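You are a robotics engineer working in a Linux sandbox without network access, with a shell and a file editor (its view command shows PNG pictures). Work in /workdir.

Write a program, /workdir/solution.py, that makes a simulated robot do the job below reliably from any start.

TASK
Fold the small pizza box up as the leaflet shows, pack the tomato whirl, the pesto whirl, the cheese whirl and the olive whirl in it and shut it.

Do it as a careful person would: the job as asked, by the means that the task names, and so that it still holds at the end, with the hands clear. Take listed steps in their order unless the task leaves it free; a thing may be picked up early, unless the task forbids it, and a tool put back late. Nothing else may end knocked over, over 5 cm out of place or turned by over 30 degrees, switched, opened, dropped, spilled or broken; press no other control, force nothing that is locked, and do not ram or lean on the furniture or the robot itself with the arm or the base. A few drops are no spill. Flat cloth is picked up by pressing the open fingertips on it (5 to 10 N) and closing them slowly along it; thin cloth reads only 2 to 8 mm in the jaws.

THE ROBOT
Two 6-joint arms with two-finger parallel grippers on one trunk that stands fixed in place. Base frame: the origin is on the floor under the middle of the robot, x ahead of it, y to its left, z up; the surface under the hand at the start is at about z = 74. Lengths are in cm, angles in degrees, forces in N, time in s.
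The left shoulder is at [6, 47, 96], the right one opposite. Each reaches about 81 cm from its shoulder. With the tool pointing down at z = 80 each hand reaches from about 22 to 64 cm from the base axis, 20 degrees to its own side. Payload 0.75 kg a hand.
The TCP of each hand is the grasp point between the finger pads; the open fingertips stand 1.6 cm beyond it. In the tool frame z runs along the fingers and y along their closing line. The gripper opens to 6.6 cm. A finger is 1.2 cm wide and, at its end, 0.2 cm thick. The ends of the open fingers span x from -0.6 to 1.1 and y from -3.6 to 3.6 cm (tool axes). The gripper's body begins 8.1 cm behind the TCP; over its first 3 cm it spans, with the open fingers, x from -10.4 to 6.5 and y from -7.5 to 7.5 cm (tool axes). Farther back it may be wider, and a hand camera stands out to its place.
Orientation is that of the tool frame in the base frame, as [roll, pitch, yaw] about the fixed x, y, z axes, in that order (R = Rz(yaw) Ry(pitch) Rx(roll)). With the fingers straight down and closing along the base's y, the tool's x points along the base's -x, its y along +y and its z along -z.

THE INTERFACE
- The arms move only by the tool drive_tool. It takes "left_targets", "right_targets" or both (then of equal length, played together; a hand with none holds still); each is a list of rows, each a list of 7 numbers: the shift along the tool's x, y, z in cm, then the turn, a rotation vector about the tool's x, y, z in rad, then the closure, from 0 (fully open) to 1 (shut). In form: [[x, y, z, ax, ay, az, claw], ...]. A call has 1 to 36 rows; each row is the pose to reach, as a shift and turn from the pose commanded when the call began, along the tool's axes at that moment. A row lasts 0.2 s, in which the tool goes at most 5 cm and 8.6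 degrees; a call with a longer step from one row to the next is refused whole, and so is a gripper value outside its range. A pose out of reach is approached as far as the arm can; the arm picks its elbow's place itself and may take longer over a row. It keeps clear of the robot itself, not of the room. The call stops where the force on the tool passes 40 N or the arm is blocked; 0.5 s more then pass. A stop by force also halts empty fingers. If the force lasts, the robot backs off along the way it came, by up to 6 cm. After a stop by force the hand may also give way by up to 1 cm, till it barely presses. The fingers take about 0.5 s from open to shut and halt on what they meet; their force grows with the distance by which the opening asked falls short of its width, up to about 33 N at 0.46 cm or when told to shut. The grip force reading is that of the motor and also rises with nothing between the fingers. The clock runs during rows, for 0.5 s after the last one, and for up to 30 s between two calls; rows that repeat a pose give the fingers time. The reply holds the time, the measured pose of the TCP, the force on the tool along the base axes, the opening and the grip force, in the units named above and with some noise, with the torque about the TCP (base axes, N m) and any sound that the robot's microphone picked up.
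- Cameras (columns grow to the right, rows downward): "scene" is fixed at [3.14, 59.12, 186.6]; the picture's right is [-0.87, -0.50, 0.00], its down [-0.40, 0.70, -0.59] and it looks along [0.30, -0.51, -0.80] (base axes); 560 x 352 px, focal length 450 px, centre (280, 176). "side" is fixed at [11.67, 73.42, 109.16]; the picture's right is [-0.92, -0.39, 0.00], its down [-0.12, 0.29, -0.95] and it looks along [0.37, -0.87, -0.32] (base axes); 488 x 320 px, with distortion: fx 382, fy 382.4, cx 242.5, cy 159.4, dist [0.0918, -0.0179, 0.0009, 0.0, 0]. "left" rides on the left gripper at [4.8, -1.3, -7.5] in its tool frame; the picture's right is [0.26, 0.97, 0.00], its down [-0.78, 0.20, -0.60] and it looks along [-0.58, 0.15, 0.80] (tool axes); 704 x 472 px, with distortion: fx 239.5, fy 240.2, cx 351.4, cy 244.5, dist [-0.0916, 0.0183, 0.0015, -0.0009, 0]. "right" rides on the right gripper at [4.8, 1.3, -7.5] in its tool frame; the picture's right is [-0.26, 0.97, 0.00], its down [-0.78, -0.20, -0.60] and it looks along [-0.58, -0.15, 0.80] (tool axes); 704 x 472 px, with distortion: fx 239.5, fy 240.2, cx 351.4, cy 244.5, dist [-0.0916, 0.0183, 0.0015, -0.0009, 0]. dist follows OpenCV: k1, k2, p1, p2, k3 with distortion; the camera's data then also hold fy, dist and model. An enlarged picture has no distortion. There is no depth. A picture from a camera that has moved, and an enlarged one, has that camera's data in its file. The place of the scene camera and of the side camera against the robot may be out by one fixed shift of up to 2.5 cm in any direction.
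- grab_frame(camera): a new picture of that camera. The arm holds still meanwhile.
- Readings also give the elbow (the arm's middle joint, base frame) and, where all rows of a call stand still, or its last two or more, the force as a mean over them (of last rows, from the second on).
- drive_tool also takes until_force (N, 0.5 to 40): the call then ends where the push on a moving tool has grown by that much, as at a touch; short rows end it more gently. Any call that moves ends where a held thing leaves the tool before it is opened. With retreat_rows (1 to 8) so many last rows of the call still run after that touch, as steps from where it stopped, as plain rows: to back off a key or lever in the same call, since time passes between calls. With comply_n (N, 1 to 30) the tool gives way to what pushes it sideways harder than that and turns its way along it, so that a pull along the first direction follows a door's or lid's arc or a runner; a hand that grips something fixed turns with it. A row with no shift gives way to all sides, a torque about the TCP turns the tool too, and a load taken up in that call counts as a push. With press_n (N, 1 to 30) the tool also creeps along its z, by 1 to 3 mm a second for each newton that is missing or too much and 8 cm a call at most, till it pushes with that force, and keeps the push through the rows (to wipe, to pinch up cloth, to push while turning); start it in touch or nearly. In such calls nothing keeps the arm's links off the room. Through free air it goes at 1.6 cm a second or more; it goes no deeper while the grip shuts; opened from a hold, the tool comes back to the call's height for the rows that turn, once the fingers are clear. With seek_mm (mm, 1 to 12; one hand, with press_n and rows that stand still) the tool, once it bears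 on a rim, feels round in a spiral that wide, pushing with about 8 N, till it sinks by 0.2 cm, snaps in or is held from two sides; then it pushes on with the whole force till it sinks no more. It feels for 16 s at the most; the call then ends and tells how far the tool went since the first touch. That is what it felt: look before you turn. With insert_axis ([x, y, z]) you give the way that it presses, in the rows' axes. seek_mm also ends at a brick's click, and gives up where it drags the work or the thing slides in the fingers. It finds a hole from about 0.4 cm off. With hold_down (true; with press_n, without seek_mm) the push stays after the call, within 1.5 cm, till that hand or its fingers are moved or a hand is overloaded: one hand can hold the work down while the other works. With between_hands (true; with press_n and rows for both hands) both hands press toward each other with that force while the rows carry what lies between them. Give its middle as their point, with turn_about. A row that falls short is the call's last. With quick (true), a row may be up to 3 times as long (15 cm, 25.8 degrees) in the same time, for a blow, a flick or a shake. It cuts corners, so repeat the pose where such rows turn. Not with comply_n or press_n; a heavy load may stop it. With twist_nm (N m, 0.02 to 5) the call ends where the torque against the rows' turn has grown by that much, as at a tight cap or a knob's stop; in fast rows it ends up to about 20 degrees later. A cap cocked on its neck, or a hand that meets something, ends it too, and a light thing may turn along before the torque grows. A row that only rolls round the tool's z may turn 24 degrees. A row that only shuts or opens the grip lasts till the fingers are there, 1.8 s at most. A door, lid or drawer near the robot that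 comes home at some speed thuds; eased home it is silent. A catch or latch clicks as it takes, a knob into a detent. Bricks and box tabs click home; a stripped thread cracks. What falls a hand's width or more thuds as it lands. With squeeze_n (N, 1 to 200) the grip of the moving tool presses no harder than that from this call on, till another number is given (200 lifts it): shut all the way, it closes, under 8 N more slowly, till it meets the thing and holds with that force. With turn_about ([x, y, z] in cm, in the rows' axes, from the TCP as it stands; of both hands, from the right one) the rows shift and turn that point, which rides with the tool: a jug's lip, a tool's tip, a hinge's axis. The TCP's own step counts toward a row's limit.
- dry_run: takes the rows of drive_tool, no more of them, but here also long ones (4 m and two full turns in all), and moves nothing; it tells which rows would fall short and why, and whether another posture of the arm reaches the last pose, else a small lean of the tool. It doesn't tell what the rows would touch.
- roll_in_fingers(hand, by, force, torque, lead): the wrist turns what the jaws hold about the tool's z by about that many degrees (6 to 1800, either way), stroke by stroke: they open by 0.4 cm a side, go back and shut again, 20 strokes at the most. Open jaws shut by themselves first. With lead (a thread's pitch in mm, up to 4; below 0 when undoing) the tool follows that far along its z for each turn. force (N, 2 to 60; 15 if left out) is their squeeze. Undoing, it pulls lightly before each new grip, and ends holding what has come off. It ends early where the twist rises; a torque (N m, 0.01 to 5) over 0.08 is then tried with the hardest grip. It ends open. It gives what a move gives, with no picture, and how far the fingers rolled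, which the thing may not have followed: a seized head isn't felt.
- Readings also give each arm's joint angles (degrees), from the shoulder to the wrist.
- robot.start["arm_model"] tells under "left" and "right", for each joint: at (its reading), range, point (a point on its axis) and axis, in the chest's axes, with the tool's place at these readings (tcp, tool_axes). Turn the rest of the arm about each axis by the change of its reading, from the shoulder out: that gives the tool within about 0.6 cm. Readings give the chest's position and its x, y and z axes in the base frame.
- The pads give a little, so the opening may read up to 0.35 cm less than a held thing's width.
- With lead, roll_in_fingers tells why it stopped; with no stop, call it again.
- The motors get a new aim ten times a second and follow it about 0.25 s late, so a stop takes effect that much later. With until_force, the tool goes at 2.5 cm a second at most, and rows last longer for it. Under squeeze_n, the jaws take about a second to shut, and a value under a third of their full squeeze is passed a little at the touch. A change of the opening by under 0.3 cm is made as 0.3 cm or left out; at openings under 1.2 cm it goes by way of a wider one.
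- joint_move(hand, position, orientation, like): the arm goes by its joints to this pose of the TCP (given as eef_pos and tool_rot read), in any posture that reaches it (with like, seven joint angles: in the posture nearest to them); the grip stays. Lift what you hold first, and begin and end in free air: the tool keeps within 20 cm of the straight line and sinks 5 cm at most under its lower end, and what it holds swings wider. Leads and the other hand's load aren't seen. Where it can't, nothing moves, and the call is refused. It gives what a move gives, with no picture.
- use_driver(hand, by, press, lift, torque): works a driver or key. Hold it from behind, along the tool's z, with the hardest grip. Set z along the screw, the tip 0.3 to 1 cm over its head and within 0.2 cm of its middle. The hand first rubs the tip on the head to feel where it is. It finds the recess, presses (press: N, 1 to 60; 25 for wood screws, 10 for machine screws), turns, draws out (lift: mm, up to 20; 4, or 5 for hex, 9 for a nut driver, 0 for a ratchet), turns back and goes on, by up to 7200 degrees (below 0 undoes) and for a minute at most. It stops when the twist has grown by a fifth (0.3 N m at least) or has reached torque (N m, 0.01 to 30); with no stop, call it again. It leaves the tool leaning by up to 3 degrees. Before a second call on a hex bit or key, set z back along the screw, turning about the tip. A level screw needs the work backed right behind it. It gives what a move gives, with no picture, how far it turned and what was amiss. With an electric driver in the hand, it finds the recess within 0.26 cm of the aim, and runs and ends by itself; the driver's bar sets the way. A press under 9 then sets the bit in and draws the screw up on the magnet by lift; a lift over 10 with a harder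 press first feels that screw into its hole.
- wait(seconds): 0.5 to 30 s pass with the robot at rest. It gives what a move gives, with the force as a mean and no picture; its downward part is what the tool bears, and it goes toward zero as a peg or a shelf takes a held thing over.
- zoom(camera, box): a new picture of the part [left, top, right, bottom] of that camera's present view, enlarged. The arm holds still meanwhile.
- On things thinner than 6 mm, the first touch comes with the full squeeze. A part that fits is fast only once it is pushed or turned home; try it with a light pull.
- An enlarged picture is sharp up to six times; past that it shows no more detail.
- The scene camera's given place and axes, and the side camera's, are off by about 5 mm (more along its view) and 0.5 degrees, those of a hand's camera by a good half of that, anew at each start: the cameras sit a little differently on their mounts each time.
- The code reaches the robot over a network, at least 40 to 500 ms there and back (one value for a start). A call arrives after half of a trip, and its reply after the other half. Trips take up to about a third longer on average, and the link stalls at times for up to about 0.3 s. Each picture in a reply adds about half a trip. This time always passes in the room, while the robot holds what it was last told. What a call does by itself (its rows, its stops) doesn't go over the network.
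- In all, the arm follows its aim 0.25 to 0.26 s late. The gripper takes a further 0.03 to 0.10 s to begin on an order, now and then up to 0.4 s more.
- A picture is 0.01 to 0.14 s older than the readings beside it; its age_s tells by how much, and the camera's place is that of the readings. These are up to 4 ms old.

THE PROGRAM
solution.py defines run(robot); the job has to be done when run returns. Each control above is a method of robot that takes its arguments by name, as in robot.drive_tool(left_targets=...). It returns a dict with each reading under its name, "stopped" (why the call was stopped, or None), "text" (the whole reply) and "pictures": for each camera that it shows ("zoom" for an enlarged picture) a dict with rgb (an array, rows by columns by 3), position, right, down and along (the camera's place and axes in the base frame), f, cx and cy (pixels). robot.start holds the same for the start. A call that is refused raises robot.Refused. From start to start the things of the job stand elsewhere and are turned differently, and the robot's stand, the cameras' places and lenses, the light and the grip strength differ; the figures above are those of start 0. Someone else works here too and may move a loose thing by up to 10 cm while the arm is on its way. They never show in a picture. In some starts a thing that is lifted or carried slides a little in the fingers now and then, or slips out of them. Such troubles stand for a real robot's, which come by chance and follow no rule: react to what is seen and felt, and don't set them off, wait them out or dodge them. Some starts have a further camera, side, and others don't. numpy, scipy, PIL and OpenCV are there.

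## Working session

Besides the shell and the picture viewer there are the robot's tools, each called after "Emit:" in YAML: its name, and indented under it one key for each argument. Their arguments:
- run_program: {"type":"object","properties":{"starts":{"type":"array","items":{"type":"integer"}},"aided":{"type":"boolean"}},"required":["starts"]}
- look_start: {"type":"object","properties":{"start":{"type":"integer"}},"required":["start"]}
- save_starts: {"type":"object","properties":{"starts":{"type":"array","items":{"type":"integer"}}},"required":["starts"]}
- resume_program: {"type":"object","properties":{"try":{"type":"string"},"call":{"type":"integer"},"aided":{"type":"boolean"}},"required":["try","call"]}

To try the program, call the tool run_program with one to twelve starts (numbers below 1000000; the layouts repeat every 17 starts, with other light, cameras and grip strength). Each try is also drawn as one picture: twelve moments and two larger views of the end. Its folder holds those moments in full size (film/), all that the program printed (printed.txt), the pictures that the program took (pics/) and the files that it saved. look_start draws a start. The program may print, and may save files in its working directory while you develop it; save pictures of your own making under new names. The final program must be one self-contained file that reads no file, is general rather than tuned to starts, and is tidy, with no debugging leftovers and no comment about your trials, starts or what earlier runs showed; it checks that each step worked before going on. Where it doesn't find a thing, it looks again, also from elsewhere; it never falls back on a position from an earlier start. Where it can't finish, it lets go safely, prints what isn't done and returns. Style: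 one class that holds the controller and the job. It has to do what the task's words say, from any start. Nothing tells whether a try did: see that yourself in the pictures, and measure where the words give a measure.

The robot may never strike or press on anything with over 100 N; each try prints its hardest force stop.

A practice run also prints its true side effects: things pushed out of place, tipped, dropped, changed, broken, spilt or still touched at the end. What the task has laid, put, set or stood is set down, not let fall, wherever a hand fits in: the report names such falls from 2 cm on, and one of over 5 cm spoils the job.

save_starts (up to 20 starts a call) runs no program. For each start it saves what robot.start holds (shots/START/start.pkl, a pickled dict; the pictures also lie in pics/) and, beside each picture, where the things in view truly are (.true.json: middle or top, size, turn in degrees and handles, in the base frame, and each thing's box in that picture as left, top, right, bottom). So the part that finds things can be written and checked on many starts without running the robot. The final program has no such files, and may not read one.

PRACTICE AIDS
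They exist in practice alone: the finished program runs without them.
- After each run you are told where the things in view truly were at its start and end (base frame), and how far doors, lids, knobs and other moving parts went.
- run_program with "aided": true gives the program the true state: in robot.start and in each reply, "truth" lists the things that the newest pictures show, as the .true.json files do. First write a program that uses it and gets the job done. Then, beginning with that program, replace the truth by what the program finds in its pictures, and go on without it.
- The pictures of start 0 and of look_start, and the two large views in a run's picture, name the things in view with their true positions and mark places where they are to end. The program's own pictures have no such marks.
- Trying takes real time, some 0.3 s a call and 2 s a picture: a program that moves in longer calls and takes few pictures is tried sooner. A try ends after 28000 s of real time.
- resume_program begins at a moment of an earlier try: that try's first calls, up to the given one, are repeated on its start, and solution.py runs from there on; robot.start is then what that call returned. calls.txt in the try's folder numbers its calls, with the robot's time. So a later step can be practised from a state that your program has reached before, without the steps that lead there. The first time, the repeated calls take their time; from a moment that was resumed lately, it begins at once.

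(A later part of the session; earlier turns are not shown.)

```bash
cd /workdir && sed -n 1,330p p4_job.py
```

```text
    # ------------------------------------------------------------------ placing the box

    def facing(self, hand):
        """The azimuth from this hand's end of the box toward the other."""
        return self.yaw + (90 if hand == "left" else -90)

    def hover(self, hand, place, shapes=()):
        """Bring the hand over a pose that depends on the box, look, and correct till it is there."""
        for _ in range(4):
            self.travel(hand, place())
            self.look(hand, shapes)
            if np.linalg.norm(place().tip - self.pose(hand)[0]) < 1.5:
                return

    def carried_to(self, places, points):
        """Points that go with the box, were it at each of these places (x, y, yaw)."""
        x, y, z = self.in_box(np.array(points)).T
        moved = places[:, :1] + 1j * places[:, 1:2] + (x + 1j * y) * np.exp(1j * np.radians(places[:, 2:]))
        return np.stack(np.broadcast_arrays(moved.real, moved.imag, z + self.state[PLACE][2]), -1)

    def slack(self, places, work):
        """For each place of the box, the least room that it and these poses of the hands have to spare."""
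        level = self.state[PLACE][2]
        card = self.carried_to(places, self.outline()[::12])
        borne = [self.spot(x, y) for x in (-7, 7) for y in (-7, 7)]
        margins = [60.5 - card[..., 0], np.linalg.norm(card - self.tray, axis=2) - 13]
        for hand, goals in work.items():
            tips = [goal.tip + sign * OPEN / 2 * goal.frame[:, 1] for goal in goals for sign in (1, -1)]
            wrists = self.carried_to(places, [goal.tip - HAND * goal.frame[:, 2] for goal in goals])
            reach = np.linalg.norm(wrists - self.arms[hand].points[1], axis=2)
            margins += [REACH - reach, reach - 28, self.carried_to(places, tips)[..., 0] - 23]
            borne += [tip for tip in tips if tip[2] < level + 1.5]
        margins.append(-(self.carried_to(places, borne)[..., :2] @ self.table[:, :2].T + self.table[:, 2]).max(2))
        return np.hstack(margins).min(1)

    def arrange(self, home, **work):
        """Move the box, if need be, to where the hands can take up these poses; an idle hand is parked."""
        grid = np.stack(np.meshgrid(np.arange(28, 49), np.arange(0, 27), np.arange(156, 235, 6)), -1).reshape(-1, 3)
        places = np.vstack([[*self.state[PLACE][:2], self.yaw], grid])
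        scores = (np.minimum(self.slack(places, work), 2) - 0.1 * np.linalg.norm(places[:, :2] - home, axis=1)
                  - 0.06 * np.abs(self.wrap(places[:, 2] - 180)))
        if scores[0] < scores.max() - 1:
            self.park("right")
            self.bring(places[scores.argmax()])
        for hand in HANDS:
            if hand not in work:
                self.park(hand)

    def bring(self, place):
        """Slide the box to a place (x, y, yaw): by a wall if one stands, else under the fingertips."""
        walls = [wall for wall in ("front", "right side", "left side") if self.angle(wall) > 60]
        ends = np.array([[*self.state[PLACE][:2], self.yaw], place])
        wall = max(walls, default=None,
                   key=lambda wall: min(self.slack(ends, {"left": [self.on_wall(wall, 0)]}).sum(), 0) + (wall == "front"))
        for _ in range(2 if wall else 7):
            self.hover("left", lambda: self.on_wall(wall, OPEN, 12) if wall else self.on_base(8))
            shift, turn = np.r_[place[:2] - self.state[PLACE][:2], 0], self.wrap(place[2] - self.yaw)
            if np.linalg.norm(shift) < 1.5 and abs(turn) < 5:
                return
            if wall:
                self.pull(wall, shift, turn)
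            else:
                part = min(1.4, 7 / (np.linalg.norm(shift) + 0.1), 25 / (abs(turn) + 0.1))
                self.drag(part * shift, part * turn)
        self.look("left")

    def displace(self, shift, turn):
        self.state[PLACE] += shift
        self.state[TURN.stop - 1] += turn

    def on_base(self, height, press=0.0):
        return self.goal(self.spot(0, 0, height), self.pointing(self.facing("left")), OPEN, -press * UP)

    def drag(self, shift, turn):
        """Press the left fingertips on the base and slide it; it follows them only in part."""
        self.settle("left", self.on_base(1.2))
        self.go("left", self.on_base(CARD), self.on_base(CARD, 10), step=0.5)
        self.displace(shift, turn)
        self.move("left", self.on_base(CARD, 10), step=0.7, turn=3)
        self.lift("left", 8)
        self.displace(-0.35 * shift, -0.35 * turn)
        self.disturb(0.5 + 0.2 * np.linalg.norm(shift), 3 + 0.3 * abs(turn))

    def on_wall(self, wall, gap, height=2.5):
        """The left hand's jaws round the finished front wall or a side wall."""
        if wall == "front":
            return self.goal(self.spot(0, -8.28, height), self.pointing(self.yaw + 180), gap)
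        out = SIDES[wall.split()[0]] * (8.15 + 3 / np.tan(np.radians(self.angle(wall))))
        return self.goal(self.spot(out, -2, height), self.pointing(self.facing("left")), gap)

    def pull(self, wall, shift, turn):
        """Take a wall in the left hand's jaws and slide the box by it."""
        self.settle("left", self.on_wall(wall, 3.5, 6.5))
        self.go("left", self.on_wall(wall, 3.5), step=1)
        self.go("left", self.goal(gap=0), hold=4, squeeze_n=10)
        goals = []
        for _ in range(6):
            self.displace(shift / 6, turn / 6)
            goals.append(self.on_wall(wall, 0))
        self.disturb(0.5 + 0.05 * np.linalg.norm(shift), 3 + 0.1 * abs(turn))
        self.go("left", *goals, step=1, turn=3, hold=2)
        self.go("left", self.on_wall(wall, 3.5), self.goal(rest=2), self.on_wall(wall, OPEN, 12), squeeze_n=200)

    def pinning(self, hand, y, height=CARD, press=0.0, rest=0):
        frame = self.pointing(self.yaw + 90, 30, self.facing(hand))
        return self.goal(self.spot(0, y, height), frame, OPEN, -press * UP, rest=rest)

    def pin(self, hand, y):
        """Hold the blank down on its middle line with the open fingertips."""
        self.hover(hand, lambda: self.pinning(hand, y, 10))
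        self.settle(hand, self.pinning(hand, y, 1.5))
        self.go(hand, self.pinning(hand, y, press=1, rest=2), self.pinning(hand, y, press=12), step=0.5)

    # ------------------------------------------------------------------ sides, wings and flap

    @staticmethod
    def job(hand, panel, at, outer, width=0.0):
        """A hand at work on a panel: the place on its crease, which finger is outside, and the panel's width."""
        return SimpleNamespace(hand=hand, panel=panel, at=at, outer=outer, width=width)

    def jaws(self, job, inside, roll, width, height=CARD, press=0.0, gap=None, rest=0):
        """The hand astride a crease: one fingertip this far inside it, and rolled about that tip."""
        inward = -self.way(*self.outward[self.index[job.panel]])
        toward = np.degrees(np.arctan2(inward[1], inward[0]))
        across = -inward * np.cos(np.radians(roll)) + UP * np.sin(np.radians(roll))
        tip = self.spot(*job.at, height) + inside * inward + width / 2 * across
        return self.goal(tip, self.pointing(toward + 90 * job.outer, -roll, toward), width if gap is None else gap,
                         -press * UP, -job.outer * width / 2 * (roll > -4), rest)

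    def span(self, job, inside, angle, roll):
        """The opening at which the outer finger touches the panel."""
        angle, roll, radius = np.radians(angle), np.radians(roll), np.linspace(0, job.width, 60)
        x = -radius * np.cos(angle) - CARD / 2 * np.sin(angle) - inside
        z = radius * np.sin(angle) - CARD / 2 * (1 + np.cos(angle))
        across, up = z * np.sin(roll) - x * np.cos(roll), x * np.sin(roll) + z * np.cos(roll)
        return across[up >= 0].max() if (up >= 0).any() else across[-1]

    def prise(self, job, most, press=14):
        """Raise a flat or low panel: pinch its edge against a fingertip on its neighbour and roll the hand."""
        hand, angle = job.hand, np.radians(self.angle(job.panel))
        edge, rise = job.width * np.cos(angle), max(job.width * np.sin(angle) - CARD / 2, 0)
        inside, flat = OPEN - edge, rise < 0.8
        if flat:
            above = self.jaws(job, inside - 0.6, -7, OPEN, 1.8)
            inside, roll = inside + 0.6, 3
            landing = [self.jaws(job, inside - 1.2, -7, OPEN, 0.8, 3, rest=1),
                       self.jaws(job, inside, -7, OPEN, 0.8, 2, rest=1), self.jaws(job, inside, -4.5, OPEN, 0.5, press)]
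            pinch = [self.jaws(job, inside, tilt, OPEN, max(CARD, -0.115 * tilt), press, gap)
                     for tilt, gap in zip(np.linspace(-4.5, roll, 12), np.linspace(OPEN, OPEN - 1.3, 12))]
        else:
            above, roll = self.jaws(job, inside - 0.5, 0, OPEN, 1.6), 0
            landing = [self.jaws(job, inside - 0.5, 0, OPEN, 0.6), self.jaws(job, inside, 0, OPEN, 0.6),
                       self.jaws(job, inside, 0, OPEN, press=1, rest=1), self.jaws(job, inside, 0, OPEN, press=press)]
            pinch = [self.jaws(job, inside, 0, OPEN, press=press, gap=OPEN - 2, rest=3)]
        self.settle(hand, above)
        held = self.move(hand, *landing, step=0.4, turn=2) and self.move(hand, *pinch, hold=2, squeeze_n=8)
        width, reached = self.opening(hand), 0
        inside, reach = inside - (OPEN - width) / 2, width - edge
        held = held and (width > OPEN - 1.2 or not flat)
        self.arms[hand].gap = width - 0.5
        for rolls in np.linspace(roll, most, 7)[1:].reshape(3, 2) if held else ():
            goals = []
            for roll in rolls:
                along = min(rise + reach * np.sin(np.radians(roll)), job.width)
                width = np.sqrt(job.width ** 2 - along ** 2) + reach * np.cos(np.radians(roll))
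                goals.append(self.jaws(job, inside, roll, width, press=press, gap=width - 0.5))
            reached = roll + np.degrees(np.arcsin(along / job.width))
            held = self.move(hand, *goals, turn=3, carrying=True)
            if not held or (flat and self.opening(hand) < width - 0.45):
                break
        self.let_go(job, inside, roll)
        return reached

    def bend(self, job, target, most):
        """Fold a steep panel over: one fingertip holds its neighbour down while the other closes on it."""
        hand, angle = job.hand, self.angle(job.panel)
        inside = min(OPEN - job.width * np.cos(np.radians(angle)) - 0.6, job.width + 0.3)
        self.settle(hand, self.jaws(job, inside, 0, OPEN, 1.5))
        self.go(hand, self.jaws(job, inside, 0, OPEN, press=1, rest=2), self.jaws(job, inside, 0, OPEN, press=12), step=0.5)
        for angles in np.linspace(angle, target, 16).reshape(4, 4):
            rolls = np.clip(0.8 * (angles - max(angle, 65)), 0, most)
            goals = [self.jaws(job, inside, roll, self.span(job, inside, bent, roll), press=np.interp(bent, (80, 130), (12, 18)))
                     for bent, roll in zip(angles, rolls)]
            if not self.move(hand, *goals, turn=4, squeeze_n=200):
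                break
        self.let_go(job, inside, rolls[-1])

    def let_go(self, job, inside, roll):
        """Open the jaws about the inner fingertip, so that the panel springs back freely, and lift the hand."""
        self.arms[job.hand].gap = self.opening(job.hand)
        for press in (10, 2, 0):
            if self.move(job.hand, self.jaws(job, inside, 0.6 * roll, OPEN, press=press),
                         self.jaws(job, inside, 0.3 * roll, OPEN, press=0.4 * press),
                         self.jaws(job, inside, 0.1 * roll, OPEN, 0.8), self.jaws(job, inside, 0, OPEN, 7),
                         step=1.5, turn=4, squeeze_n=200):
                return
        raise Stuck(f"the {job.hand} hand is caught")

    def fold_poses(self, *jobs):
        return [self.jaws(job, OPEN - job.width, roll, OPEN) for job in jobs for roll in (-7, 20, 44)]

    def fold(self, job, home, rest, target, most):
        """Crease a panel that lies beside a flat one, in stages, till it stays at about the angle of rest."""
        bends = 0
        for _ in range(12):
            self.arrange(home, **{job.hand: self.fold_poses(job)})
            self.hover(job.hand, lambda: self.jaws(job, 1.5, 0, OPEN, 9))
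            angle = self.angle(job.panel)
            if angle >= rest + 5 - 5 * min(bends, 3):
                return
            if angle < 50:
                reached = self.prise(job, 41 if angle < 12 else 32 if angle < 22 else 46)
            else:
                reached = min(target, 135) if angle < 58 else target
                self.bend(job, reached, most)
                bends += reached == target
            self.expect(job.panel, (max(0.6 * reached - 8, angle) + angle) / 2, 15)
            self.disturb()
        raise Stuck(f"the {job.panel} doesn't stay up")

    def fold_sides(self):
        jobs = [self.job("left", f"{side} side", (8.15 * sign, -2), -sign, 5.1) for side, sign in SIDES.items()]
        self.arrange((40, 17), left=self.fold_poses(*jobs))
        here = np.array([[*self.state[PLACE][:2], self.yaw]])
        for job in sorted(jobs, key=lambda job: -min(self.slack(here, {"left": self.fold_poses(job)})[0], 1)):
            self.fold(job, (40, 17), 73, 146, 40)

    def fold_wings(self):
        for side, sign in SIDES.items():
            self.fold(self.job("right", f"{side} wing", (7.7 * sign, 24), sign, 4.3), (38, 14), 86, 172, 30)

    def fold_flap(self):
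        self.fold(self.job("right", "flap", (0, 30.05), -1, 4.3), (38, 14), 60, 135, 30)

    # ------------------------------------------------------------------ the ears

    def fork(self, side, end, flip, angle, gap, lift=0.0, wall=86):
        """The jaws round an ear from above, with the ear and its side wall at these angles."""
        name, y = f"{side} {end} ear", 12.6 if end == "back" else -12.6
        point = self.placed(name, (SIDES[side] * 10.6, y), {name: angle, f"{side} side": wall})[0]
        across = flip * self.placed(name, (0, 0), {name: angle, f"{side} side": 90})[1][:, 2]
        return self.goal(point + lift * UP, np.c_[np.cross(UP, across), across, -UP], gap)

    def fold_ear(self, side, end, target):
        """Take an ear between the left hand's fingers and turn it well past square."""
        name, rest = f"{side} {end} ear", 0.6 * (target - 12)
        flip = min((1, -1), key=lambda flip: self.strain(
            "left", [self.fork(side, end, flip, angle, 0) for angle in (0, 50, 100, 150)]))
        self.expect(name, self.angle(name), 7)
        for _ in range(4):
            self.hover("left", lambda: self.fork(side, end, flip, self.angle(name), OPEN, 8))
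            first, wall = self.angle(name), self.angle(f"{side} side")
            if first > 62:
                return
            self.settle("left", self.fork(side, end, flip, first, 4, 4.5, wall))
            self.go("left", self.fork(side, end, flip, first, 4, 0, wall), self.fork(side, end, flip, first, 0.6), step=1, hold=3)
            self.go("left", *[self.fork(side, end, flip, angle, 0.6) for angle in np.linspace(first, target, 18)], hold=2)
            self.go("left", *[self.fork(side, end, flip, angle, 0.6) for angle in np.linspace(target, rest, 8)],
                    self.fork(side, end, flip, rest, 2.5), self.goal(rest=2), self.fork(side, end, flip, rest, 2.5, 8))
            self.expect(name, rest - 6, 15)
            self.disturb(0.3, 1, 3)
        raise Stuck(f"the {name} doesn't stay in")

    def fold_ears(self, end):
        forks = [self.fork(side, end, 1, angle, 0) for side in SIDES for angle in (0, 70, 150)]
        self.arrange((38, 17), left=forks, right=[self.pinning("right", 24)])
        self.pin("right", 24)
        for side in SIDES:
            self.fold_ear(side, end, 152 if end == "front" else 156)
        self.lift("right")

    def round_corner(self, side, angle, flip, height=3.2):
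        """One fingertip outside the side wall and the other behind its back ear, with the ear at this angle."""
        sign, sine, cosine = SIDES[side], np.sin(np.radians(angle)), np.cos(np.radians(angle))
        room = np.interp(angle, (60, 80, 105, 170), (1.1, 1.0, 0.25, 0.15))
        anvil = self.spot(sign * (8.15 + room), np.interp(angle, (60, 150), (6.6, 4.2)), height)
        pusher = self.spot(sign * (8.15 - 4.1 * sine + room * cosine), 8.33 + 4.1 * cosine + room * sine, height)
        across = flip * self.unit(pusher - anvil)
        return self.goal((anvil + pusher) / 2, np.c_[np.cross(UP, across), across, -UP],
                         min(np.linalg.norm(pusher - anvil), OPEN))

    def square_ear(self, side):
        """Squeeze a back ear flat against its side wall, so that it stays square."""
        name = f"{side} back ear"
        for pinches in range(4):
            self.arrange((38, 18), left=[self.round_corner(side, angle, 1) for angle in (65, 170)])
            flip = min((1, -1), key=lambda flip: self.strain("left", [self.round_corner(side, angle, flip) for angle in (65, 170)]))
            self.hover("left", lambda: self.round_corner(side, 62, flip, 12))
            if pinches and self.angle(name) > 90 - 4 * pinches:
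                return
            first = np.clip(self.angle(name) - 15, 55, 70)
            self.settle("left", self.round_corner(side, first, flip, 6.5))
            self.go("left", self.round_corner(side, first, flip), step=1)
            goals = [self.round_corner(side, angle, flip) for angle in np.linspace(first, 178, 16)]
            self.move("left", *goals, hold=2)
            self.go("left", *goals[::-2], goals[0], self.round_corner(side, first, flip, 12))
            self.expect(name, 90, 8)
            self.disturb(2, 4)
        raise Stuck(f"the {name} doesn't stay square")

    def square_ears(self):
        for side in SIDES:
            self.square_ear(side)

    # ------------------------------------------------------------------ the front wall

    def outer_tip(self, inside, height, roll, width=OPEN, push=(0, 0), rest=0):
        """The left hand astride the front crease, placed by its outer fingertip, which pushes inward and down."""
        goal = self.jaws(self.job("left", "front", (0, -8.65), 1), inside + width * np.cos(np.radians(roll)), roll, width,
                         height - width * np.sin(np.radians(roll)), rest=rest)
        goal.finger, goal.push = width / 2, self.way(0, push[0], -push[1])
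        return goal

    def astride(self, inner, outer, press=0.0, rest=0):
        """The left hand with its two fingertips at these places, each given as (inside the front crease, height)."""
        inward, up = np.subtract(inner, outer)
        goal = self.outer_tip(*outer, -np.degrees(np.arctan2(up, inward)), np.hypot(inward, up), (0, press), rest)
        goal.finger = 0
        return goal

    def on_strip(self, reach, *angles):
        """A place on the outside of the inner wall, as (inside the front crease, height), at these angles."""
        point, turn = self.placed("inner", (0, -14.5 - reach), zip(STRIP, angles))
        return self.in_box(point - CARD / 2 * turn[:, 2])[1:] + [8.65, 0]

    def look_at_strip(self, shapes):
        self.hover("left", lambda: self.outer_tip(-7, 12, -25), shapes)

    def curl_strip(self):
        """Lift the flat strip's edge off the table with a fingertip that bears hard on it."""
```

```bash
cd /workdir && sed -n 330,580p p4_job.py
```

```text
        """Lift the flat strip's edge off the table with a fingertip that bears hard on it."""
        self.settle("left", self.outer_tip(-11.7, 1.2, -6))
        self.go("left", self.outer_tip(-11.7, 0, -6, push=(0, 6), rest=1), self.outer_tip(-10.85, 0, -6, push=(14, 5), rest=1), step=0.4)
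        goals = []
        for angle in np.radians(np.linspace(5, 46, 7)):
            slant = max(angle - 0.25, 0)
            goals.append(self.outer_tip(-5.5 - 5.35 * np.cos(angle), 5.35 * np.sin(angle), -6,
                                        push=(15 * np.cos(slant), 15 * np.sin(slant))))
        self.move("left", *goals, step=0.7)
        self.go("left", self.outer_tip(-11.7, 4.5, -6), self.outer_tip(-11.7, 8, -6))

    def raise_strip(self):
        """Take the strip's raised edge up on the outer finger's pad."""
        inside, height = self.on_strip(5)
        low = max(height - 1.5, 0)
        self.settle("left", self.outer_tip(inside - 1.2, height + 1, -10))
        path = [(inside - 1.2, low), (inside + 0.9, low), (-9.3, 2), (-8.2, 4), (-6.5, 5.6), (-4.5, 6.8), (-2.5, 7.6),
                (-0.5, 7.8), (1, 7.5)]
        self.move("left", *[self.outer_tip(*point, -10) for point in path], step=0.6)
        self.go("left", self.outer_tip(-4, 9, -10), self.outer_tip(-8, 10, -10), self.outer_tip(-9, 14, -10))

    def push_front(self):
        """Push the front wall upright once, so that it stays half raised."""
        def behind_wall(angle, clear=0.0):
            sine, cosine = np.sin(np.radians(angle)), np.cos(np.radians(angle))
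            return self.outer_tip(-4 * cosine - CARD / 2 * sine - clear, 4 * sine, -25)

        first = self.angle("front")
        self.settle("left", self.outer_tip(*(self.on_strip(5) + [-2, 1]), -25))
        self.go("left", behind_wall(first, 2.5), step=1.5)
        self.move("left", *[behind_wall(angle) for angle in np.linspace(first, 92, 5)], step=0.6, hold=2)
        self.go("left", behind_wall(60), behind_wall(45, 1), self.outer_tip(-7, 12, -25), step=1.5)

    def stand_front(self):
        """Work the strip up off the table in stages while the right hand holds the base down."""
        poses = [self.outer_tip(-11.7, 0, -6), self.outer_tip(1, 7.5, -10), self.outer_tip(0, 4, -25)]
        self.arrange((38, 16), left=poses, right=[self.pinning("right", 4.5)])
        self.look_at_strip(SHAPES)
        self.pin("right", 4.5)
        curled = False
        for _ in range(10):
            if self.angle("front") > 34:
                return self.lift("right")
            if self.angle("front") > 17:
                self.push_front()
            elif curled or self.on_strip(5)[1] > 1:
                self.raise_strip()
                curled = False
            else:
                self.curl_strip()
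                curled = True
            self.disturb(0.3, 1, 2)
            self.look_at_strip(SHAPES[:5])
        raise Stuck("the front wall doesn't come up")

    def on_back_ears(self, height, gap, press=0.0):
        """The right hand leant far over, with the flanks of its fingers across both back ears."""
        frame = self.pointing(self.yaw - 90, 60, self.yaw - 90)
        along = 8.33 + 4.3 * np.cos(np.radians(self.angle("left back ear", "right back ear") / 2))
        return self.goal(self.spot(0, along, height) - frame @ [1.7, 0, -5.3], frame, gap, -press * UP)

    def hold_sides(self):
        """Keep both side walls upright, and the box in its place, by pressing the back ears down."""
        self.hover("right", lambda: self.on_back_ears(13, OPEN))
        self.settle("right", self.on_back_ears(7.2, OPEN))
        for height, gap, press in ((5.8, OPEN, 2), (5.7, OPEN, 10), (5.4, 5.6, 13), (5.1, 4.7, 15), (4.9, 4.0, 15)):
            self.go("right", self.on_back_ears(height, gap, press), step=0.4, hold=2)
        for side in SIDES:
            self.expect(f"{side} side", 90, 3)
            self.expect(f"{side} front ear", self.angle(f"{side} front ear") + 5, 5)
        self.disturb(0.3, 1)

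    def rolling(self, reach, front, top, inner, clear=0.0, press=0.0):
        """One fingertip on the outside of the inner wall and the other behind the front wall, at these angles."""
        upper = self.on_strip(reach, front, top, inner) - [clear, 0]
        height = min(3.6 * np.sin(np.radians(front)), upper[1])
        inside = min(-height / np.tan(np.radians(front)) - 0.2, upper[0] - 0.47 * (upper[1] - height))
        return self.astride(upper, (inside, height), press)

    def roll_strip(self):
        """Push the inner wall over with one finger, prop the front wall with the other, and pinch them together."""
        job, now = self.job("left", "front", (0, -8.65), 1), [self.angle(name) for name in STRIP]
        start = self.rolling(1.6, *now, 2)
        self.settle("left", self.goal(start.tip + 3 * UP, start.frame, start.gap))
        stages = ((1.6, (0, 0, 0), 0), (1.6, (55, 25, 25), 0), (1.5, (75, 35, 30), 0), (1.4, (88, 45, 30), 1),
                  (1.3, (90, 62, 35), 3), (1.3, (90, 80, 40), 5), (1.3, (90, 97, 45), 7), (2.4, (90, 94, 50), 4),
                  (3.4, (90, 92, 54), 3))
        path = [self.rolling(reach, *np.maximum(angles, now), 0, press) for reach, angles, press in stages]
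        for goal in [start, *path, self.astride((2.9, 1), (-0.9, 1.7), 3)]:
            self.go("left", goal, step=0.6, turn=3)
        for inside, roll in zip(np.linspace(2.6, 0.8, 7), np.linspace(11, 0, 7)):
            height = 1 + 0.15 * (2.6 - inside)
            width = (inside + 0.15) * np.cos(np.radians(roll)) + (5.25 - height) * np.sin(np.radians(roll))
            self.go("left", self.jaws(job, inside, roll, width, height, gap=width - 0.3), hold=2)
        self.go("left", self.goal(gap=0), hold=3, squeeze_n=8)
        if self.opening("left") < 1.3:
            self.move("left", self.jaws(job, 0.8, 0, 0.9, 1, 13, 0), hold=3)
        self.arms["left"].gap = self.opening("left")
        self.go("left", self.astride((1.8, 1.2), (-1, 1.2)), self.astride((2.3, 1.5), (-4.3, 1.5), rest=2),
                self.astride((2.3, 10), (-4.3, 10)), step=1.5, squeeze_n=200)

    def on_top(self, height, press=0.0):
        """The left hand's open fingertips on the top of the front wall."""
        return self.goal(self.spot(0, -8.1, height), self.pointing(self.facing("left")), OPEN, -press * UP)

    def roll_front(self):
        """Roll the strip over the front ears and press its tabs home."""
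        poses = [self.rolling(2.5, 42, 30, 13), self.astride((2.9, 1), (-0.9, 1.7)), self.on_top(5)]
        self.arrange((38, 17), left=poses, right=[self.on_back_ears(5, OPEN)])
        self.look_at_strip(SHAPES[3:])
        if self.angle("front") < 75:
            self.hold_sides()
            self.look("left")
            self.clicks = 0
            self.roll_strip()
            self.disturb(0.5, 2, 2)
            self.hover("left", lambda: self.on_top(12), SHAPES[-2:])
        for most in (20, 24, 26):
            if self.angle("front") < 75:
                raise Stuck("the front wall has sprung open")
            self.settle("left", self.on_top(6.5))
            self.move("left", self.on_top(5.6), self.on_top(5.4, most / 2), self.on_top(5.4, most), step=0.4, hold=4)
            self.lift("left", 7)
            self.look("left", SHAPES[-2:])
            if self.clicks >= 2:
                break
        else:
            raise Stuck("the tabs don't click into their slots")
        self.go("right", self.on_back_ears(5.8, OPEN), self.on_back_ears(13, OPEN), step=1)
        for name in (*STRIP, "left side", "right side", "left front ear", "right front ear"):
            self.expect(name, 90, 1)
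        self.disturb(0.3, 1)

    # ------------------------------------------------------------------ the back wall and the lid

    def by_wing(self, back, gap, above=0.0):
        """The right hand's jaws on the outer corner of the right wing, with the back wall this far up."""
        point = self.placed("right wing", (10.6, 26.3), {"back": back, "lid": 0, "right wing": 90})[0]
        return self.goal(point + above * UP, self.pointing(self.facing("right")), gap)

    def raise_lid(self):
        """Lift the lid by a wing, far enough to get behind it afterwards."""
        first = self.angle("back")
        self.settle("right", self.by_wing(first, 3.5, 3))
        self.go("right", self.by_wing(first, 3.5), step=1)
        self.go("right", self.goal(gap=0), hold=4, squeeze_n=10)
        self.move("right", *[self.by_wing(back, 0) for back in np.linspace(first, 65, 13)], step=1.5, hold=1)
        self.go("right", *[self.by_wing(back, 0) for back in np.linspace(65, 25, 6)], self.by_wing(25, 3),
                self.goal(rest=2), self.by_wing(25, 3, 7), squeeze_n=200)
        self.expect("back", 19, 10)

    def on_lid(self, reach, back, lid, clear=0.0):
        """A place on the outside of the lid, as y and z in the box frame, at these angles."""
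        point, turn = self.placed("lid", (0, 13.75 + reach), {"back": back, "lid": lid})
        return self.in_box(point - (CARD / 2 + clear) * turn[:, 2])[1:]

    def behind(self, y, z, lean, width=None):
        """The right hand's open jaws behind the lid, one above the other, placed by the upper fingertip."""
        width = np.clip(z - 4, 1.5, OPEN) if width is None else width
        return self.jaws(self.job("right", "back", (0, 8.65), -1), 8.65 - y, -lean, width, z)

    def under(self, back, lid, clear=0.0):
        """The right hand's upper finger under the lid's far edge, at these angles."""
        slant = np.radians(max(60, back + lid))
        return self.behind(*(self.on_lid(16.3, back, lid, clear) - 2.5 * np.array([np.cos(slant), np.sin(slant)])), 55)

    def push_lid(self):
        """Push the sloping lid up by its far edge till the back wall is upright."""
        first, lid = self.angle("back"), self.angle("lid")
        y, z = self.on_lid(16.3, first, lid)
        self.travel("right", self.behind(y + 3, z + 4, 55), 0.2)
        self.go("right", self.behind(y + 2, z - 2, 55), self.under(first, lid, 1))
        self.go("right", *[self.under(back, lid) for back in np.linspace(first, 98, 11)], step=1.5, hold=1)

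    def stand_back(self):
        """Crease the back wall, so that it stays half raised, while the left hand holds the base down."""
        poses = [self.by_wing(0, 0), self.by_wing(65, 0), self.under(19, 0), self.under(98, 0)]
        self.arrange((37, 9), left=[self.pinning("left", 2)], right=poses)
        self.pin("left", 2)
        for _ in range(3):
            self.hover("right", lambda: self.by_wing(self.angle("back"), OPEN, 8))
            if self.angle("back") > 12:
                break
            self.raise_lid()
            self.disturb(0.3, 1)
        else:
            raise Stuck("the lid doesn't come off the table")
        lid = self.angle("lid")
        self.push_lid()
        self.go("right", *[self.under(back, lid) for back in (85, 70, 55, 45, 30)], step=1.5)
        tip = self.pose("right")[0]
        self.go("right", self.goal(tip + self.way(0, 5)), self.goal(tip + self.way(0, 6, 8)))
        self.lift("left")
        self.expect("back", 33, 8)
        self.expect("lid", lid, 4)
        self.disturb(0.3, 1)
        self.look("left")

    def over_hinge(self, lid, back_off=0.0):
        """The right hand with one fingertip on the lid and the other against the back wall."""
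        y, z = self.on_lid(5.5, 90, lid)
        run, drop = 8.8 + back_off - y, z - 4.0
        return self.behind(y, z, np.degrees(np.arctan2(drop, run)), min(np.hypot(run, drop), OPEN))

    def before(self, y, z):
        """The left hand's open fingertips side by side in front of the box, placed by their upper corners."""
        frame = self.pointing(self.yaw - 90, 48, self.yaw + 90)
        return self.goal(self.spot(0, y, z) - 0.55 * frame[:, 0], frame, OPEN)

    def lower_lid(self):
        """Tip the lid over till its wings are in the box, while the left hand keeps the box from sliding."""
        self.hover("left", lambda: self.before(-14, 11))
        self.settle("left", self.before(-10.5, 4.3))
        self.go("left", self.before(-8.8, 4.3), step=0.7)
        self.push_lid()
        for reach, lid, lean in ((11, 14, 52), (9, 20, 49), (8, 28, 46), (7, 36, 44), (6.5, 46, 42), (6, 56, 38)):
            self.go("right", self.behind(*self.on_lid(reach, 90, lid), lean), step=1)
        self.go("right", self.over_hinge(63, 0.6), self.over_hinge(68), step=1)
        self.expect("back", 90, 2)
        self.expect("lid", 68, 6.5)
        self.disturb(0.5, 2)
        self.go("left", self.before(-13, 4.3), self.before(-15, 12))
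        self.look("left")

    def tuck_flap(self):
        """Push the flap behind the front wall with the left hand while the right one takes the lid down."""
        z = self.on_lid(16.3, 90, self.angle("lid"))[1]
        y = self.on_lid(16.3, 90, self.angle("lid"))[0]
        self.settle("left", self.before(y - 5, z - 1.8))
        for point in ((y - 2, z - 2), (y - 1.2, z - 2.5), (-7.3, z - 3)):
            self.go("left", self.before(*point), step=0.7)
        for lid in (74, 78, 82):
            self.go("right", self.over_hinge(lid), step=0.5)
        self.go("left", self.before(-11, z - 1))
        for lid in (86, 90, 94):
            self.move("right", self.over_hinge(lid), step=0.5)
        self.lift("right")

    def shut(self):
        self.arrange((36, 7), left=[self.before(-8.8, 4.3), self.before(-7, 8)], right=[self.under(33, 0), self.over_hinge(68), self.over_hinge(94)])
        self.lower_lid()
        self.tuck_flap()
        self.expect("lid", 80, 15)
        self.expect("back", 85, 7)
        self.expect("flap", 85, 5)
        self.disturb(0.5, 2)
        self.hover("left", lambda: self.before(-15, 14))
        if self.angle("back", "lid") < 174:
            raise Stuck("the lid has sprung open")
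```

```bash
cd /workdir && cat p5_pack.py p9_tail.py dev.py ed.py lg mont.py
```

```text
    # ------------------------------------------------------------------ packing

    def bearing(self, point):
        """The azimuth of a point from the right shoulder."""
        return np.degrees(np.arctan2(*(point - self.arms["right"].points[0])[1::-1]))

    def leaning(self, tip, toward, lean, gap=None):
        """The hand leant toward an azimuth, with level jaws and its camera underneath."""
        return self.goal(tip, self.pointing(toward, lean, toward), gap)

    def lean_for(self, tip, toward):
        """The smallest lean at which the right hand reaches a point with room to spare."""
        for lean in range(0, 55, 5):
            wrist = tip - HAND * self.pointing(toward, lean, toward)[:, 2]
            if np.linalg.norm(wrist - self.arms["right"].points[1]) < REACH - 1:
                break
        return lean

    def clearance(self, goal):
        """How far the gripper's body stays from the box in a pose."""
        return np.linalg.norm((goal.tip + (BODY - TIP) @ goal.frame.T)[:, None] - self.outline(), axis=2).min()

    def is_packed(self, whirl):
        return np.abs(self.in_box(whirl.top)[:2]).max() < 7

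    def loose_whirls(self, count):
        """Look from one place after another till this many whirls are seen outside the box."""
        found = []
        for x, y in ([] if self.tray is None else [self.tray[:2] - [3, 0]]) + [(40, -34), (50, -20), (46, -6), (32, -22)]:
            seen = self.whirls(self.overlook("right", x, y), (x + 4, y), 26)
            found += [whirl for whirl in seen if not self.is_packed(whirl)
                      and all(np.linalg.norm(whirl.top - other.top) > 4.5 for other in found)]
            if len(found) >= count:
                break
        if not found:
            raise Stuck("no whirl is to be seen")
        return sorted(found, key=lambda whirl: -whirl.score)[:count]

    def packed_whirls(self):
        """Look into the box from above."""
        self.travel("right", self.leaning(self.spot(2, 2, 15), self.yaw + ENTRY, 15, OPEN), 2)
        view = self.take("right")
        if not self.locate(view):
            raise Stuck("the box isn't where it was expected")
        return [whirl for whirl in self.whirls(view, self.spot(0, 0), 10) if self.is_packed(whirl)]

    def carry(self, *goals, **options):
        return self.move("right", *goals, carrying=True, **options) and self.opening("right") > 4.2

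    def pick(self, top, toward, lean):
        """Take up the whirl that was seen here. False if it isn't in the jaws afterwards."""
        for _ in range(4):
            self.travel("right", self.leaning(top + 6 * UP, toward, lean, OPEN), 0.4)
            seen = [whirl.top for whirl in self.whirls(self.take("right"), top, 12)]
            if not seen:
                return False
            expected, top = top, min(seen, key=lambda point: np.linalg.norm(point - top))
            if np.linalg.norm(top - expected) > 4:
                return False
            if np.linalg.norm(top - expected) < 1.5:
                break
        grip = self.leaning(top - 1.6 * UP, toward, lean)
        self.settle("right", self.leaning(top + 1.2 * UP, toward, lean))
        self.go("right", grip, step=0.8)
        self.go("right", self.goal(gap=0), hold=7, squeeze_n=4)
        ring = np.array([self.rot(UP, angle) @ [WHIRL_RADIUS + 0.4, 0, 0] for angle in range(0, 360, 30)])
        self.arms["right"].held = np.vstack([ring + 1.9 * UP, ring - 0.9 * UP]) @ grip.frame + TIP
        return 4.4 < self.opening("right") < 5.7 and self.carry(self.goal(top + 5.5 * UP))

    def put(self, place, lean):
        """Set the whirl in the jaws down at a place in the box, going round the lid."""
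        def over(height, gap=None):
            return self.leaning(self.spot(*place, height), self.yaw + ENTRY, lean, gap)

        start = self.in_box(self.pose("right")[0])
        detour = [self.leaning(self.spot(-15, y, 8.5), self.yaw + ENTRY, lean) for y in (26, 8) if y < start[1] + 3]
        if not self.carry(*detour):
            return
        for _ in range(3):
            above = over(7.5)
            if not self.carry(above):
                return
            self.look("right")
            if np.linalg.norm(over(7.5).tip - above.tip) < 1.5:
                break
        self.settle("right", over(6.5))
        self.carry(over(2.5), over(0.9), step=0.8, hold=1)
        self.arms["right"].gap = self.opening("right")
        self.go("right", self.goal(gap=6.1, rest=3), over(3.5), over(12, OPEN), step=1.5)
        self.disturb(0.3, 1)

    def fetch(self, top, place):
        """Move a whirl to a place in the box, with the hand at the same lean at both ends."""
        entry, radial = self.yaw + ENTRY, self.bearing(top)
        lean = max(self.lean_for(self.spot(*place, 6.5), entry), self.lean_for(top + 3 * UP, radial))
        turns = [turn for turn in radial + np.arange(-90, 91, 15) if self.lean_for(top + 3 * UP, turn) <= lean]
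        turn = max(turns, key=lambda turn: min(self.clearance(self.leaning(top - 1.6 * UP, turn, lean)), 6)
                   - abs(self.wrap(turn - entry)) / 60)
        if self.pick(top, turn, lean):
            self.put(place, lean)
        self.arms["right"].held = None

    def pack(self):
        """Pack the tomato, the pesto, the cheese and the olive whirl, told apart by their colours."""
        order = {4: lambda whirl: -whirl.red, 3: lambda whirl: whirl.red + 0.4 * whirl.light}
        packed = []
        for _ in range(10):
            self.arrange((35, 5), right=[self.leaning(self.spot(*place, 6.5), self.yaw + ENTRY, 25) for place in PLACES])
            packed = self.packed_whirls()
            if len(packed) >= len(PLACES):
                return
            room = [min([np.linalg.norm(self.in_box(whirl.top)[:2] - place) for whirl in packed] + [5]) for place in PLACES]
            loose = self.loose_whirls(len(PLACES) - len(packed))
            self.fetch(min(loose, key=order.get(len(loose), lambda whirl: -whirl.light)).top, PLACES[np.argmax(room)])
        raise Stuck(f"only {len(packed)} whirls are in the box")

    # ------------------------------------------------------------------ the job

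    def steps_of_job(self):
        """Each step: what it does, how, and the creases that it may leave at any angle if it goes wrong."""
        def both(part):
            return [f"{side} {part}" for side in SIDES]

        return [("find the blank and the whirls", self.find_things, []),
                ("fold up the sides", self.fold_sides, both("side")),
                ("fold in the front ears", lambda: self.fold_ears("front"), both("front ear")),
                ("raise the front wall", self.stand_front, []),
                ("fold in the back ears", lambda: self.fold_ears("back"), both("back ear")),
                ("roll the front wall in", self.roll_front, both("side") + both("back ear")),
                ("square the back ears", self.square_ears, both("back ear")),
                ("fold the wings", self.fold_wings, both("wing")),
                ("fold the flap", self.fold_flap, ["flap"]),
                ("raise the back wall", self.stand_back, ["back"]),
                ("pack the whirls", self.pack, []),
                ("shut the lid", self.shut, ["back", "lid"])]

    def withdraw(self):
        """Let go with both hands and take them away from the box."""
        for hand in HANDS:
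            with suppress(Stuck, self.robot.Refused):
                self.back_off(hand)
        for hand in HANDS:
            with suppress(Stuck, self.robot.Refused):
                self.park(hand)

    def attempt(self, name, step, creases):
        """Do a step; after trouble let go, find the box again and go on from what is seen."""
        for retry in range(4):
            try:
                if retry:
                    for crease in creases:
                        self.expect(crease, self.angle(crease), 20)
                    self.disturb(2, 6, 2)
                    self.find_box()
                step()
                return True
            except (Stuck, self.robot.Refused) as trouble:
                print(f"Trying to {name}: {trouble}.")
                self.withdraw()
        return False

    def run(self):
        steps = self.steps_of_job()
        while steps and self.attempt(*steps[0]):
            steps.pop(0)
        self.withdraw()
        print("Not done: " + "; ".join(step[0] for step in steps) + "." if steps else "The box is packed and shut.")


def run(robot):
    PizzaBoxJob(robot).run()
import os,sys,pickle,time,traceback,inspect
os.environ.setdefault('OPENBLAS_NUM_THREADS','1')
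from job import *
np.set_printoptions(suppress=True,precision=2,linewidth=220)
NM={'front wall':'front','wall top':'top','inner wall':'inner','back wall':'back','lid flap':'flap','right lid wing':'right wing','left lid wing':'left wing'}
def short(n): return ''.join(w[0] for w in n.split()) if ' ' in n else n[:2]
class Link:
    def __init__(s,r,n=0): s.r=r; s.start=r.start; s.n=n; s.T={}; s.fresh={}; s.note(r.start); s.Refused=r.Refused; s.t=0
    def note(s,o):
        s.fresh={}
        for t in o.get('truth',[]):
            n=t['name'].replace('small pizza box','').strip(); s.fresh[NM.get(n,n) or 'box']=t
        s.T.update(s.fresh); s.t=o.get('time_s',getattr(s,'t',0))
    def __getattr__(s,k):
        f=getattr(s.r,k)
        def g(**a):
            o=f(**a); s.n+=1; s.note(o)
            ex=[l[:170] for l in o['text'].split('\n') if not l.startswith(('left_','right_','time_s','chest','left joints','right joints','stops so far'))]
            if ex and k=='drive_tool': print('   !!',s.n,[e[:110] for e in ex])
            return o
        return g
class Dev(PizzaBoxJob):
    def __init__(s,robot,state=None):
        if not isinstance(robot,Off): sys.stdout=open('log.txt','w',buffering=1)
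        if state:
            s.table=s.tray=None; s.clicks=0
            s.__dict__.update(pickle.load(open(state if state[0]=='/' else '/workdir/runs/'+state,'rb'))); s.robot=Link(robot,s.calls); s.robot.T={**s.T,**s.robot.T}; s.build_blank()
            for a in s.arms.values(): a.gain=getattr(a,'gain',.9); a.held=getattr(a,'held',None)
        else: super().__init__(Link(robot))
        s.dump=True; s.told={}
    def save(s,name):
        s.calls=s.robot.n; s.T=s.robot.T; s.reading={k:v for k,v in s.reading.items() if k!='pictures'}
        pickle.dump({k:v for k,v in s.__dict__.items() if k not in('robot','sheet')},open(name+'.pkl','wb')); print('SAVED',name,'at call',s.calls)
    def tr(s,all=False):
        T=s.robot.T; b=T.get('box'); now={short(n):round(t['now']) for n,t in T.items() if 'now' in t}
        if b: now['@']=f"{b['centre'][0]},{b['centre'][1]},{b['yaw']%360:.0f}"+(f" tilt{b['tilt']}" if b['tilt'] else '')
        o={k:v for k,v in now.items() if (all and v!=0) or (v!=s.told.get(k,0) if k=='@' else abs(v-s.told.get(k,0))>1)}; s.told.update(o)
        return ' '.join(f'{k}={v}' for k,v in o.items())
    def draw(s,view,state):
        im=view.rgb.copy(); e=s.edges(view,state,np.ones(15,bool),3)
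        if e:
            for uv,l,f in zip(e.pixels,e.like.max(1),e.free):
                if f: cv2.circle(im,tuple(np.round(uv*8).astype(int)),10,(0,255,0) if l>.35 else (255,0,0),-1,cv2.LINE_AA,3)
        return im
    def fit(s,view,starts=()):
        f=super().fit(view,starts); s.fits.append(f); return f
    def locate(s,view,shapes=(),**k):
        pri=(s.state.copy(),s.spread.copy()); s.fits=[]; ok=super().locate(view,shapes,**k); T=s.robot.fresh
        f=next((f for f in s.fits if f.state is s.state),None) or max(s.fits,key=lambda f:f.evidence); st=f.state
        b=s.robot.T.get('box'); e=f"({st[12]-b['centre'][0]:.1f},{st[13]-b['centre'][1]:.1f},{s.wrap(st[17]-b['yaw']):.0f})" if b else ''
        sd=np.sqrt(np.diag(s.spread))
        a=' '.join(f"{short(n)}={st[18+i]:.0f}"+(f"/{T[n]['now']:.0f}" if n in T else '') for n,i in s.index.items() if i and(pri[1][18+i,18+i]>36 or(shapes and n in STRIP)or(n in T and abs(T[n]['now']-st[18+i])>7)))
        print(f" {s.robot.n} look {view.hand[0]} {'ok' if ok else 'FAIL'} {f.evidence:.0f}/{f.amount:.0f} {[round(f.evidence) for f in s.fits] if len(s.fits)>1 else ''} box {st[12]:.1f},{st[13]:.1f},{st[17]:.0f} e{e} {a}")
        if s.dump:
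            cv2.imwrite(f'v{s.robot.n:03d}.jpg',s.draw(view,st)[:,:,::-1],[1,80]); s.fits=[]
            pickle.dump((pri,shapes,k,{k:v for k,v in s.reading.items() if k!='pictures'},view.hand,{h:(a.mount,a.cast,a.held) for h,a in s.arms.items()},T,{**s.pic,'rgb':cv2.imencode('.png',s.pic['rgb'])[1]}),open(f'v{s.robot.n:03d}.pk','wb'))
        return ok
    def prepare(s,hand,picture):
        s.pic=picture; return super().prepare(hand,picture)
    def save(s,name):
        s.calls=s.robot.n; s.T=s.robot.T; s.reading={k:v for k,v in s.reading.items() if k!='pictures'}
        pickle.dump({k:v for k,v in s.__dict__.items() if k not in('robot','sheet','pic','fits')},open(name+'.pkl','wb')); print('SAVED',name,'at call',s.calls)
    def move(s,h,*goals,**k):
        ok=super().move(h,*goals,**k); f=sys._getframe(1)
        while f.f_code.co_name in('go','carry','lift'): f=f.f_back
        tag=f.f_code.co_name; ch=s.tr()
        if tag in('settle','travel') and ok and not ch: return ok
        tip,R=s.pose(h); a=s.arms[h]; aim=s.forward(h,a.aim+s.state[OFFSETS[h]])[0]; B=s.rot(UP,s.yaw); v=lambda x,n:','.join(f'{c:.{n}f}' for c in x)
        print(f"   {s.robot.n} {tag} {h[0]}{'' if ok else ' STOP'} at {v(s.in_box(tip),1)} e {v((tip-aim)@B,1)} w{s.opening(h):.1f}/{a.gap:.1f} g{s.reading[h+'_grip_force']:.0f} F{v(s.reading[h+'_force'],0)} | {ch}")
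        return ok
    def bring(s,place):
        print(' ',s.robot.n,'bring',np.round(s.state[[12,13,17]],1),'->',place); super().bring(place)
    def attempt(s,name,step,creases):
        i=[x[0] for x in s.steps_of_job()].index(name); ok=super().attempt(name,step,creases)
        print(f"== {i} {name}: {'ok' if ok else 'FAILED'} t={s.robot.t:.0f} | {s.tr(True)}"); s.save(f's{i}'); return ok
    def do(s,a,b=99):
        for st in s.steps_of_job()[a:b+1]:
            if not s.attempt(*st): return False
        if b==99: s.withdraw()
        return True
    def snap(s,name,p=None,r=10,cam='side'):
        if not hasattr(s,'cams'): s.cams={}
        if cam not in s.cams: s.cams[cam]={k:v for k,v in s.robot.grab_frame(camera=cam)['pictures'][cam].items()}
        c=s.cams[cam]; d=(s.spot(0,0,3) if p is None else p)-c['position']; z=d@c['along']; u=c['cx']+c['f']*(d@c['right'])/z; v=c['cy']+c['f']*(d@c['down'])/z; w=c['f']*r/z; H,W=c['rgb'].shape[:2]
        o=s.robot.zoom(camera=cam,box=[int(x) for x in np.clip([u-1.5*w,v-w,u+1.5*w,v+w],0,[W,H,W,H])]); cv2.imwrite(name+'.png',o['pictures']['zoom']['rgb'][:,:,::-1])
    def whirls(s,view,middle,reach):
        F=PizzaBoxJob.whirls(s,view,middle,reach); W={k[:3]:np.array(t['centre']) for k,t in s.robot.T.items() if 'whirl' in k}; o=[]; im=view.rgb.copy()
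        for f in F:
            k=min(W,key=lambda k:np.linalg.norm((W[k]-f.top)[:2])) if W else ''
            o.append(f"{k} {f.score:.2f} {np.round((f.top-(W[k] if W else 0))[:2],1)}")
            a=np.linspace(0,6.28,24)
            for uv in s.project(view,s.camera(view,s.state),f.top+2.6*np.c_[np.cos(a),np.sin(a),0*a]): cv2.circle(im,tuple(np.round(uv).astype(int)),1,(0,255,255),-1)
        print(f" {s.robot.n} whirls",' | '.join(o))
        if s.dump: cv2.imwrite(f'w{s.robot.n:03d}.jpg',im[:,:,::-1],[1,80])
        return F
    def find_table(s,views):
        super().find_table(views); near=lambda y:next((x for x in np.arange(5,60,.5) if (s.table@[x,y,1]).max()<0),-1)
        print('  table near edge at y=-10,5,20,35:',[float(near(y)) for y in(-10,5,20,35)],'left end',max([y for y in range(70) if (s.table@[42,y,1]).max()<0]),'tray',s.tray)
def guard(f):
    def run(robot):
        try: f(robot)
        except Exception as e: print(''.join(l for l in traceback.format_exc().splitlines(True) if '^^' not in l and '~~' not in l)[-900:])
    return run
class Off:
    offline=1; Refused=Exception
    def __init__(s,n):
        import json
        s.start=pickle.load(open(f'/workdir/shots/{n}/start.pkl','rb')); s.start['truth']=[t for c in s.start['pictures'] for t in json.load(open(f'/workdir/shots/{n}/pics/000_{c}.true.json'))['things']]
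def replay(path,start=7):
    d=Dev(Off(start%17)); d.dump=False; pri,shapes,k,d.reading,hand,arms,T,pic=pickle.load(open(path,'rb')); d.state,d.spread=pri[0].copy(),pri[1].copy()
    st=os.path.dirname(path)+'/s0.pkl'
    if os.path.exists(st): d.arms=pickle.load(open(st,'rb'))['arms']
    for h,(m,c,held) in arms.items(): d.arms[h].mount,d.arms[h].cast,d.arms[h].held=m,c,held
    d.robot.fresh=T; d.robot.T=T; return d,d.prepare(hand,{**pic,'rgb':cv2.imdecode(pic['rgb'],1)}),shapes,k
def sub(f,a,b,n=1):
    f='/workdir/'+f; s=open(f).read(); assert s.count(a)>=1,(f,a); assert n==0 or s.count(a)==n,(f,a,s.count(a)); open(f,'w').write(s.replace(a,b))
def swap(f,start,end,new):
    f='/workdir/'+f; s=open(f).read(); i=s.index(start); j=s.index(end,i+1); open(f,'w').write(s[:i]+new+s[j:])
#!/bin/sh
# log of the latest run, or of the run whose number is given
if [ -n "$1" ] && [ "$1" != - ]; then d=$(ls -d /workdir/runs/$1*/ | tail -1); else d=$(ls -d /workdir/runs/*/ | tail -1); fi; echo $d; cut -c1-${2:-220} $d/log.txt
import sys,cv2,glob,numpy as np
d=sorted(glob.glob('/workdir/runs/*'))[-1] if sys.argv[1]=='-' else glob.glob('/workdir/runs/'+sys.argv[1]+'*')[0]
fs=[f for p in sys.argv[4:] for f in sorted(glob.glob(d+'/'+p))]
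n=int(sys.argv[2]);w=int(sys.argv[3]);h=int(w*.65);ims=[]
for f in fs:
    im=cv2.resize(cv2.imread(f),(w,h),interpolation=cv2.INTER_AREA); cv2.putText(im,f.split('/')[-1][:-4],(4,14),0,.5,(0,255,255),1); ims.append(im)
ims+=[ims[0]*0]*(-len(ims)%n)
cv2.imwrite('/workdir/pics/m.png',np.vstack([np.hstack(ims[i:i+n]) for i in range(0,len(ims),n)])); print(d,len(fs))
```

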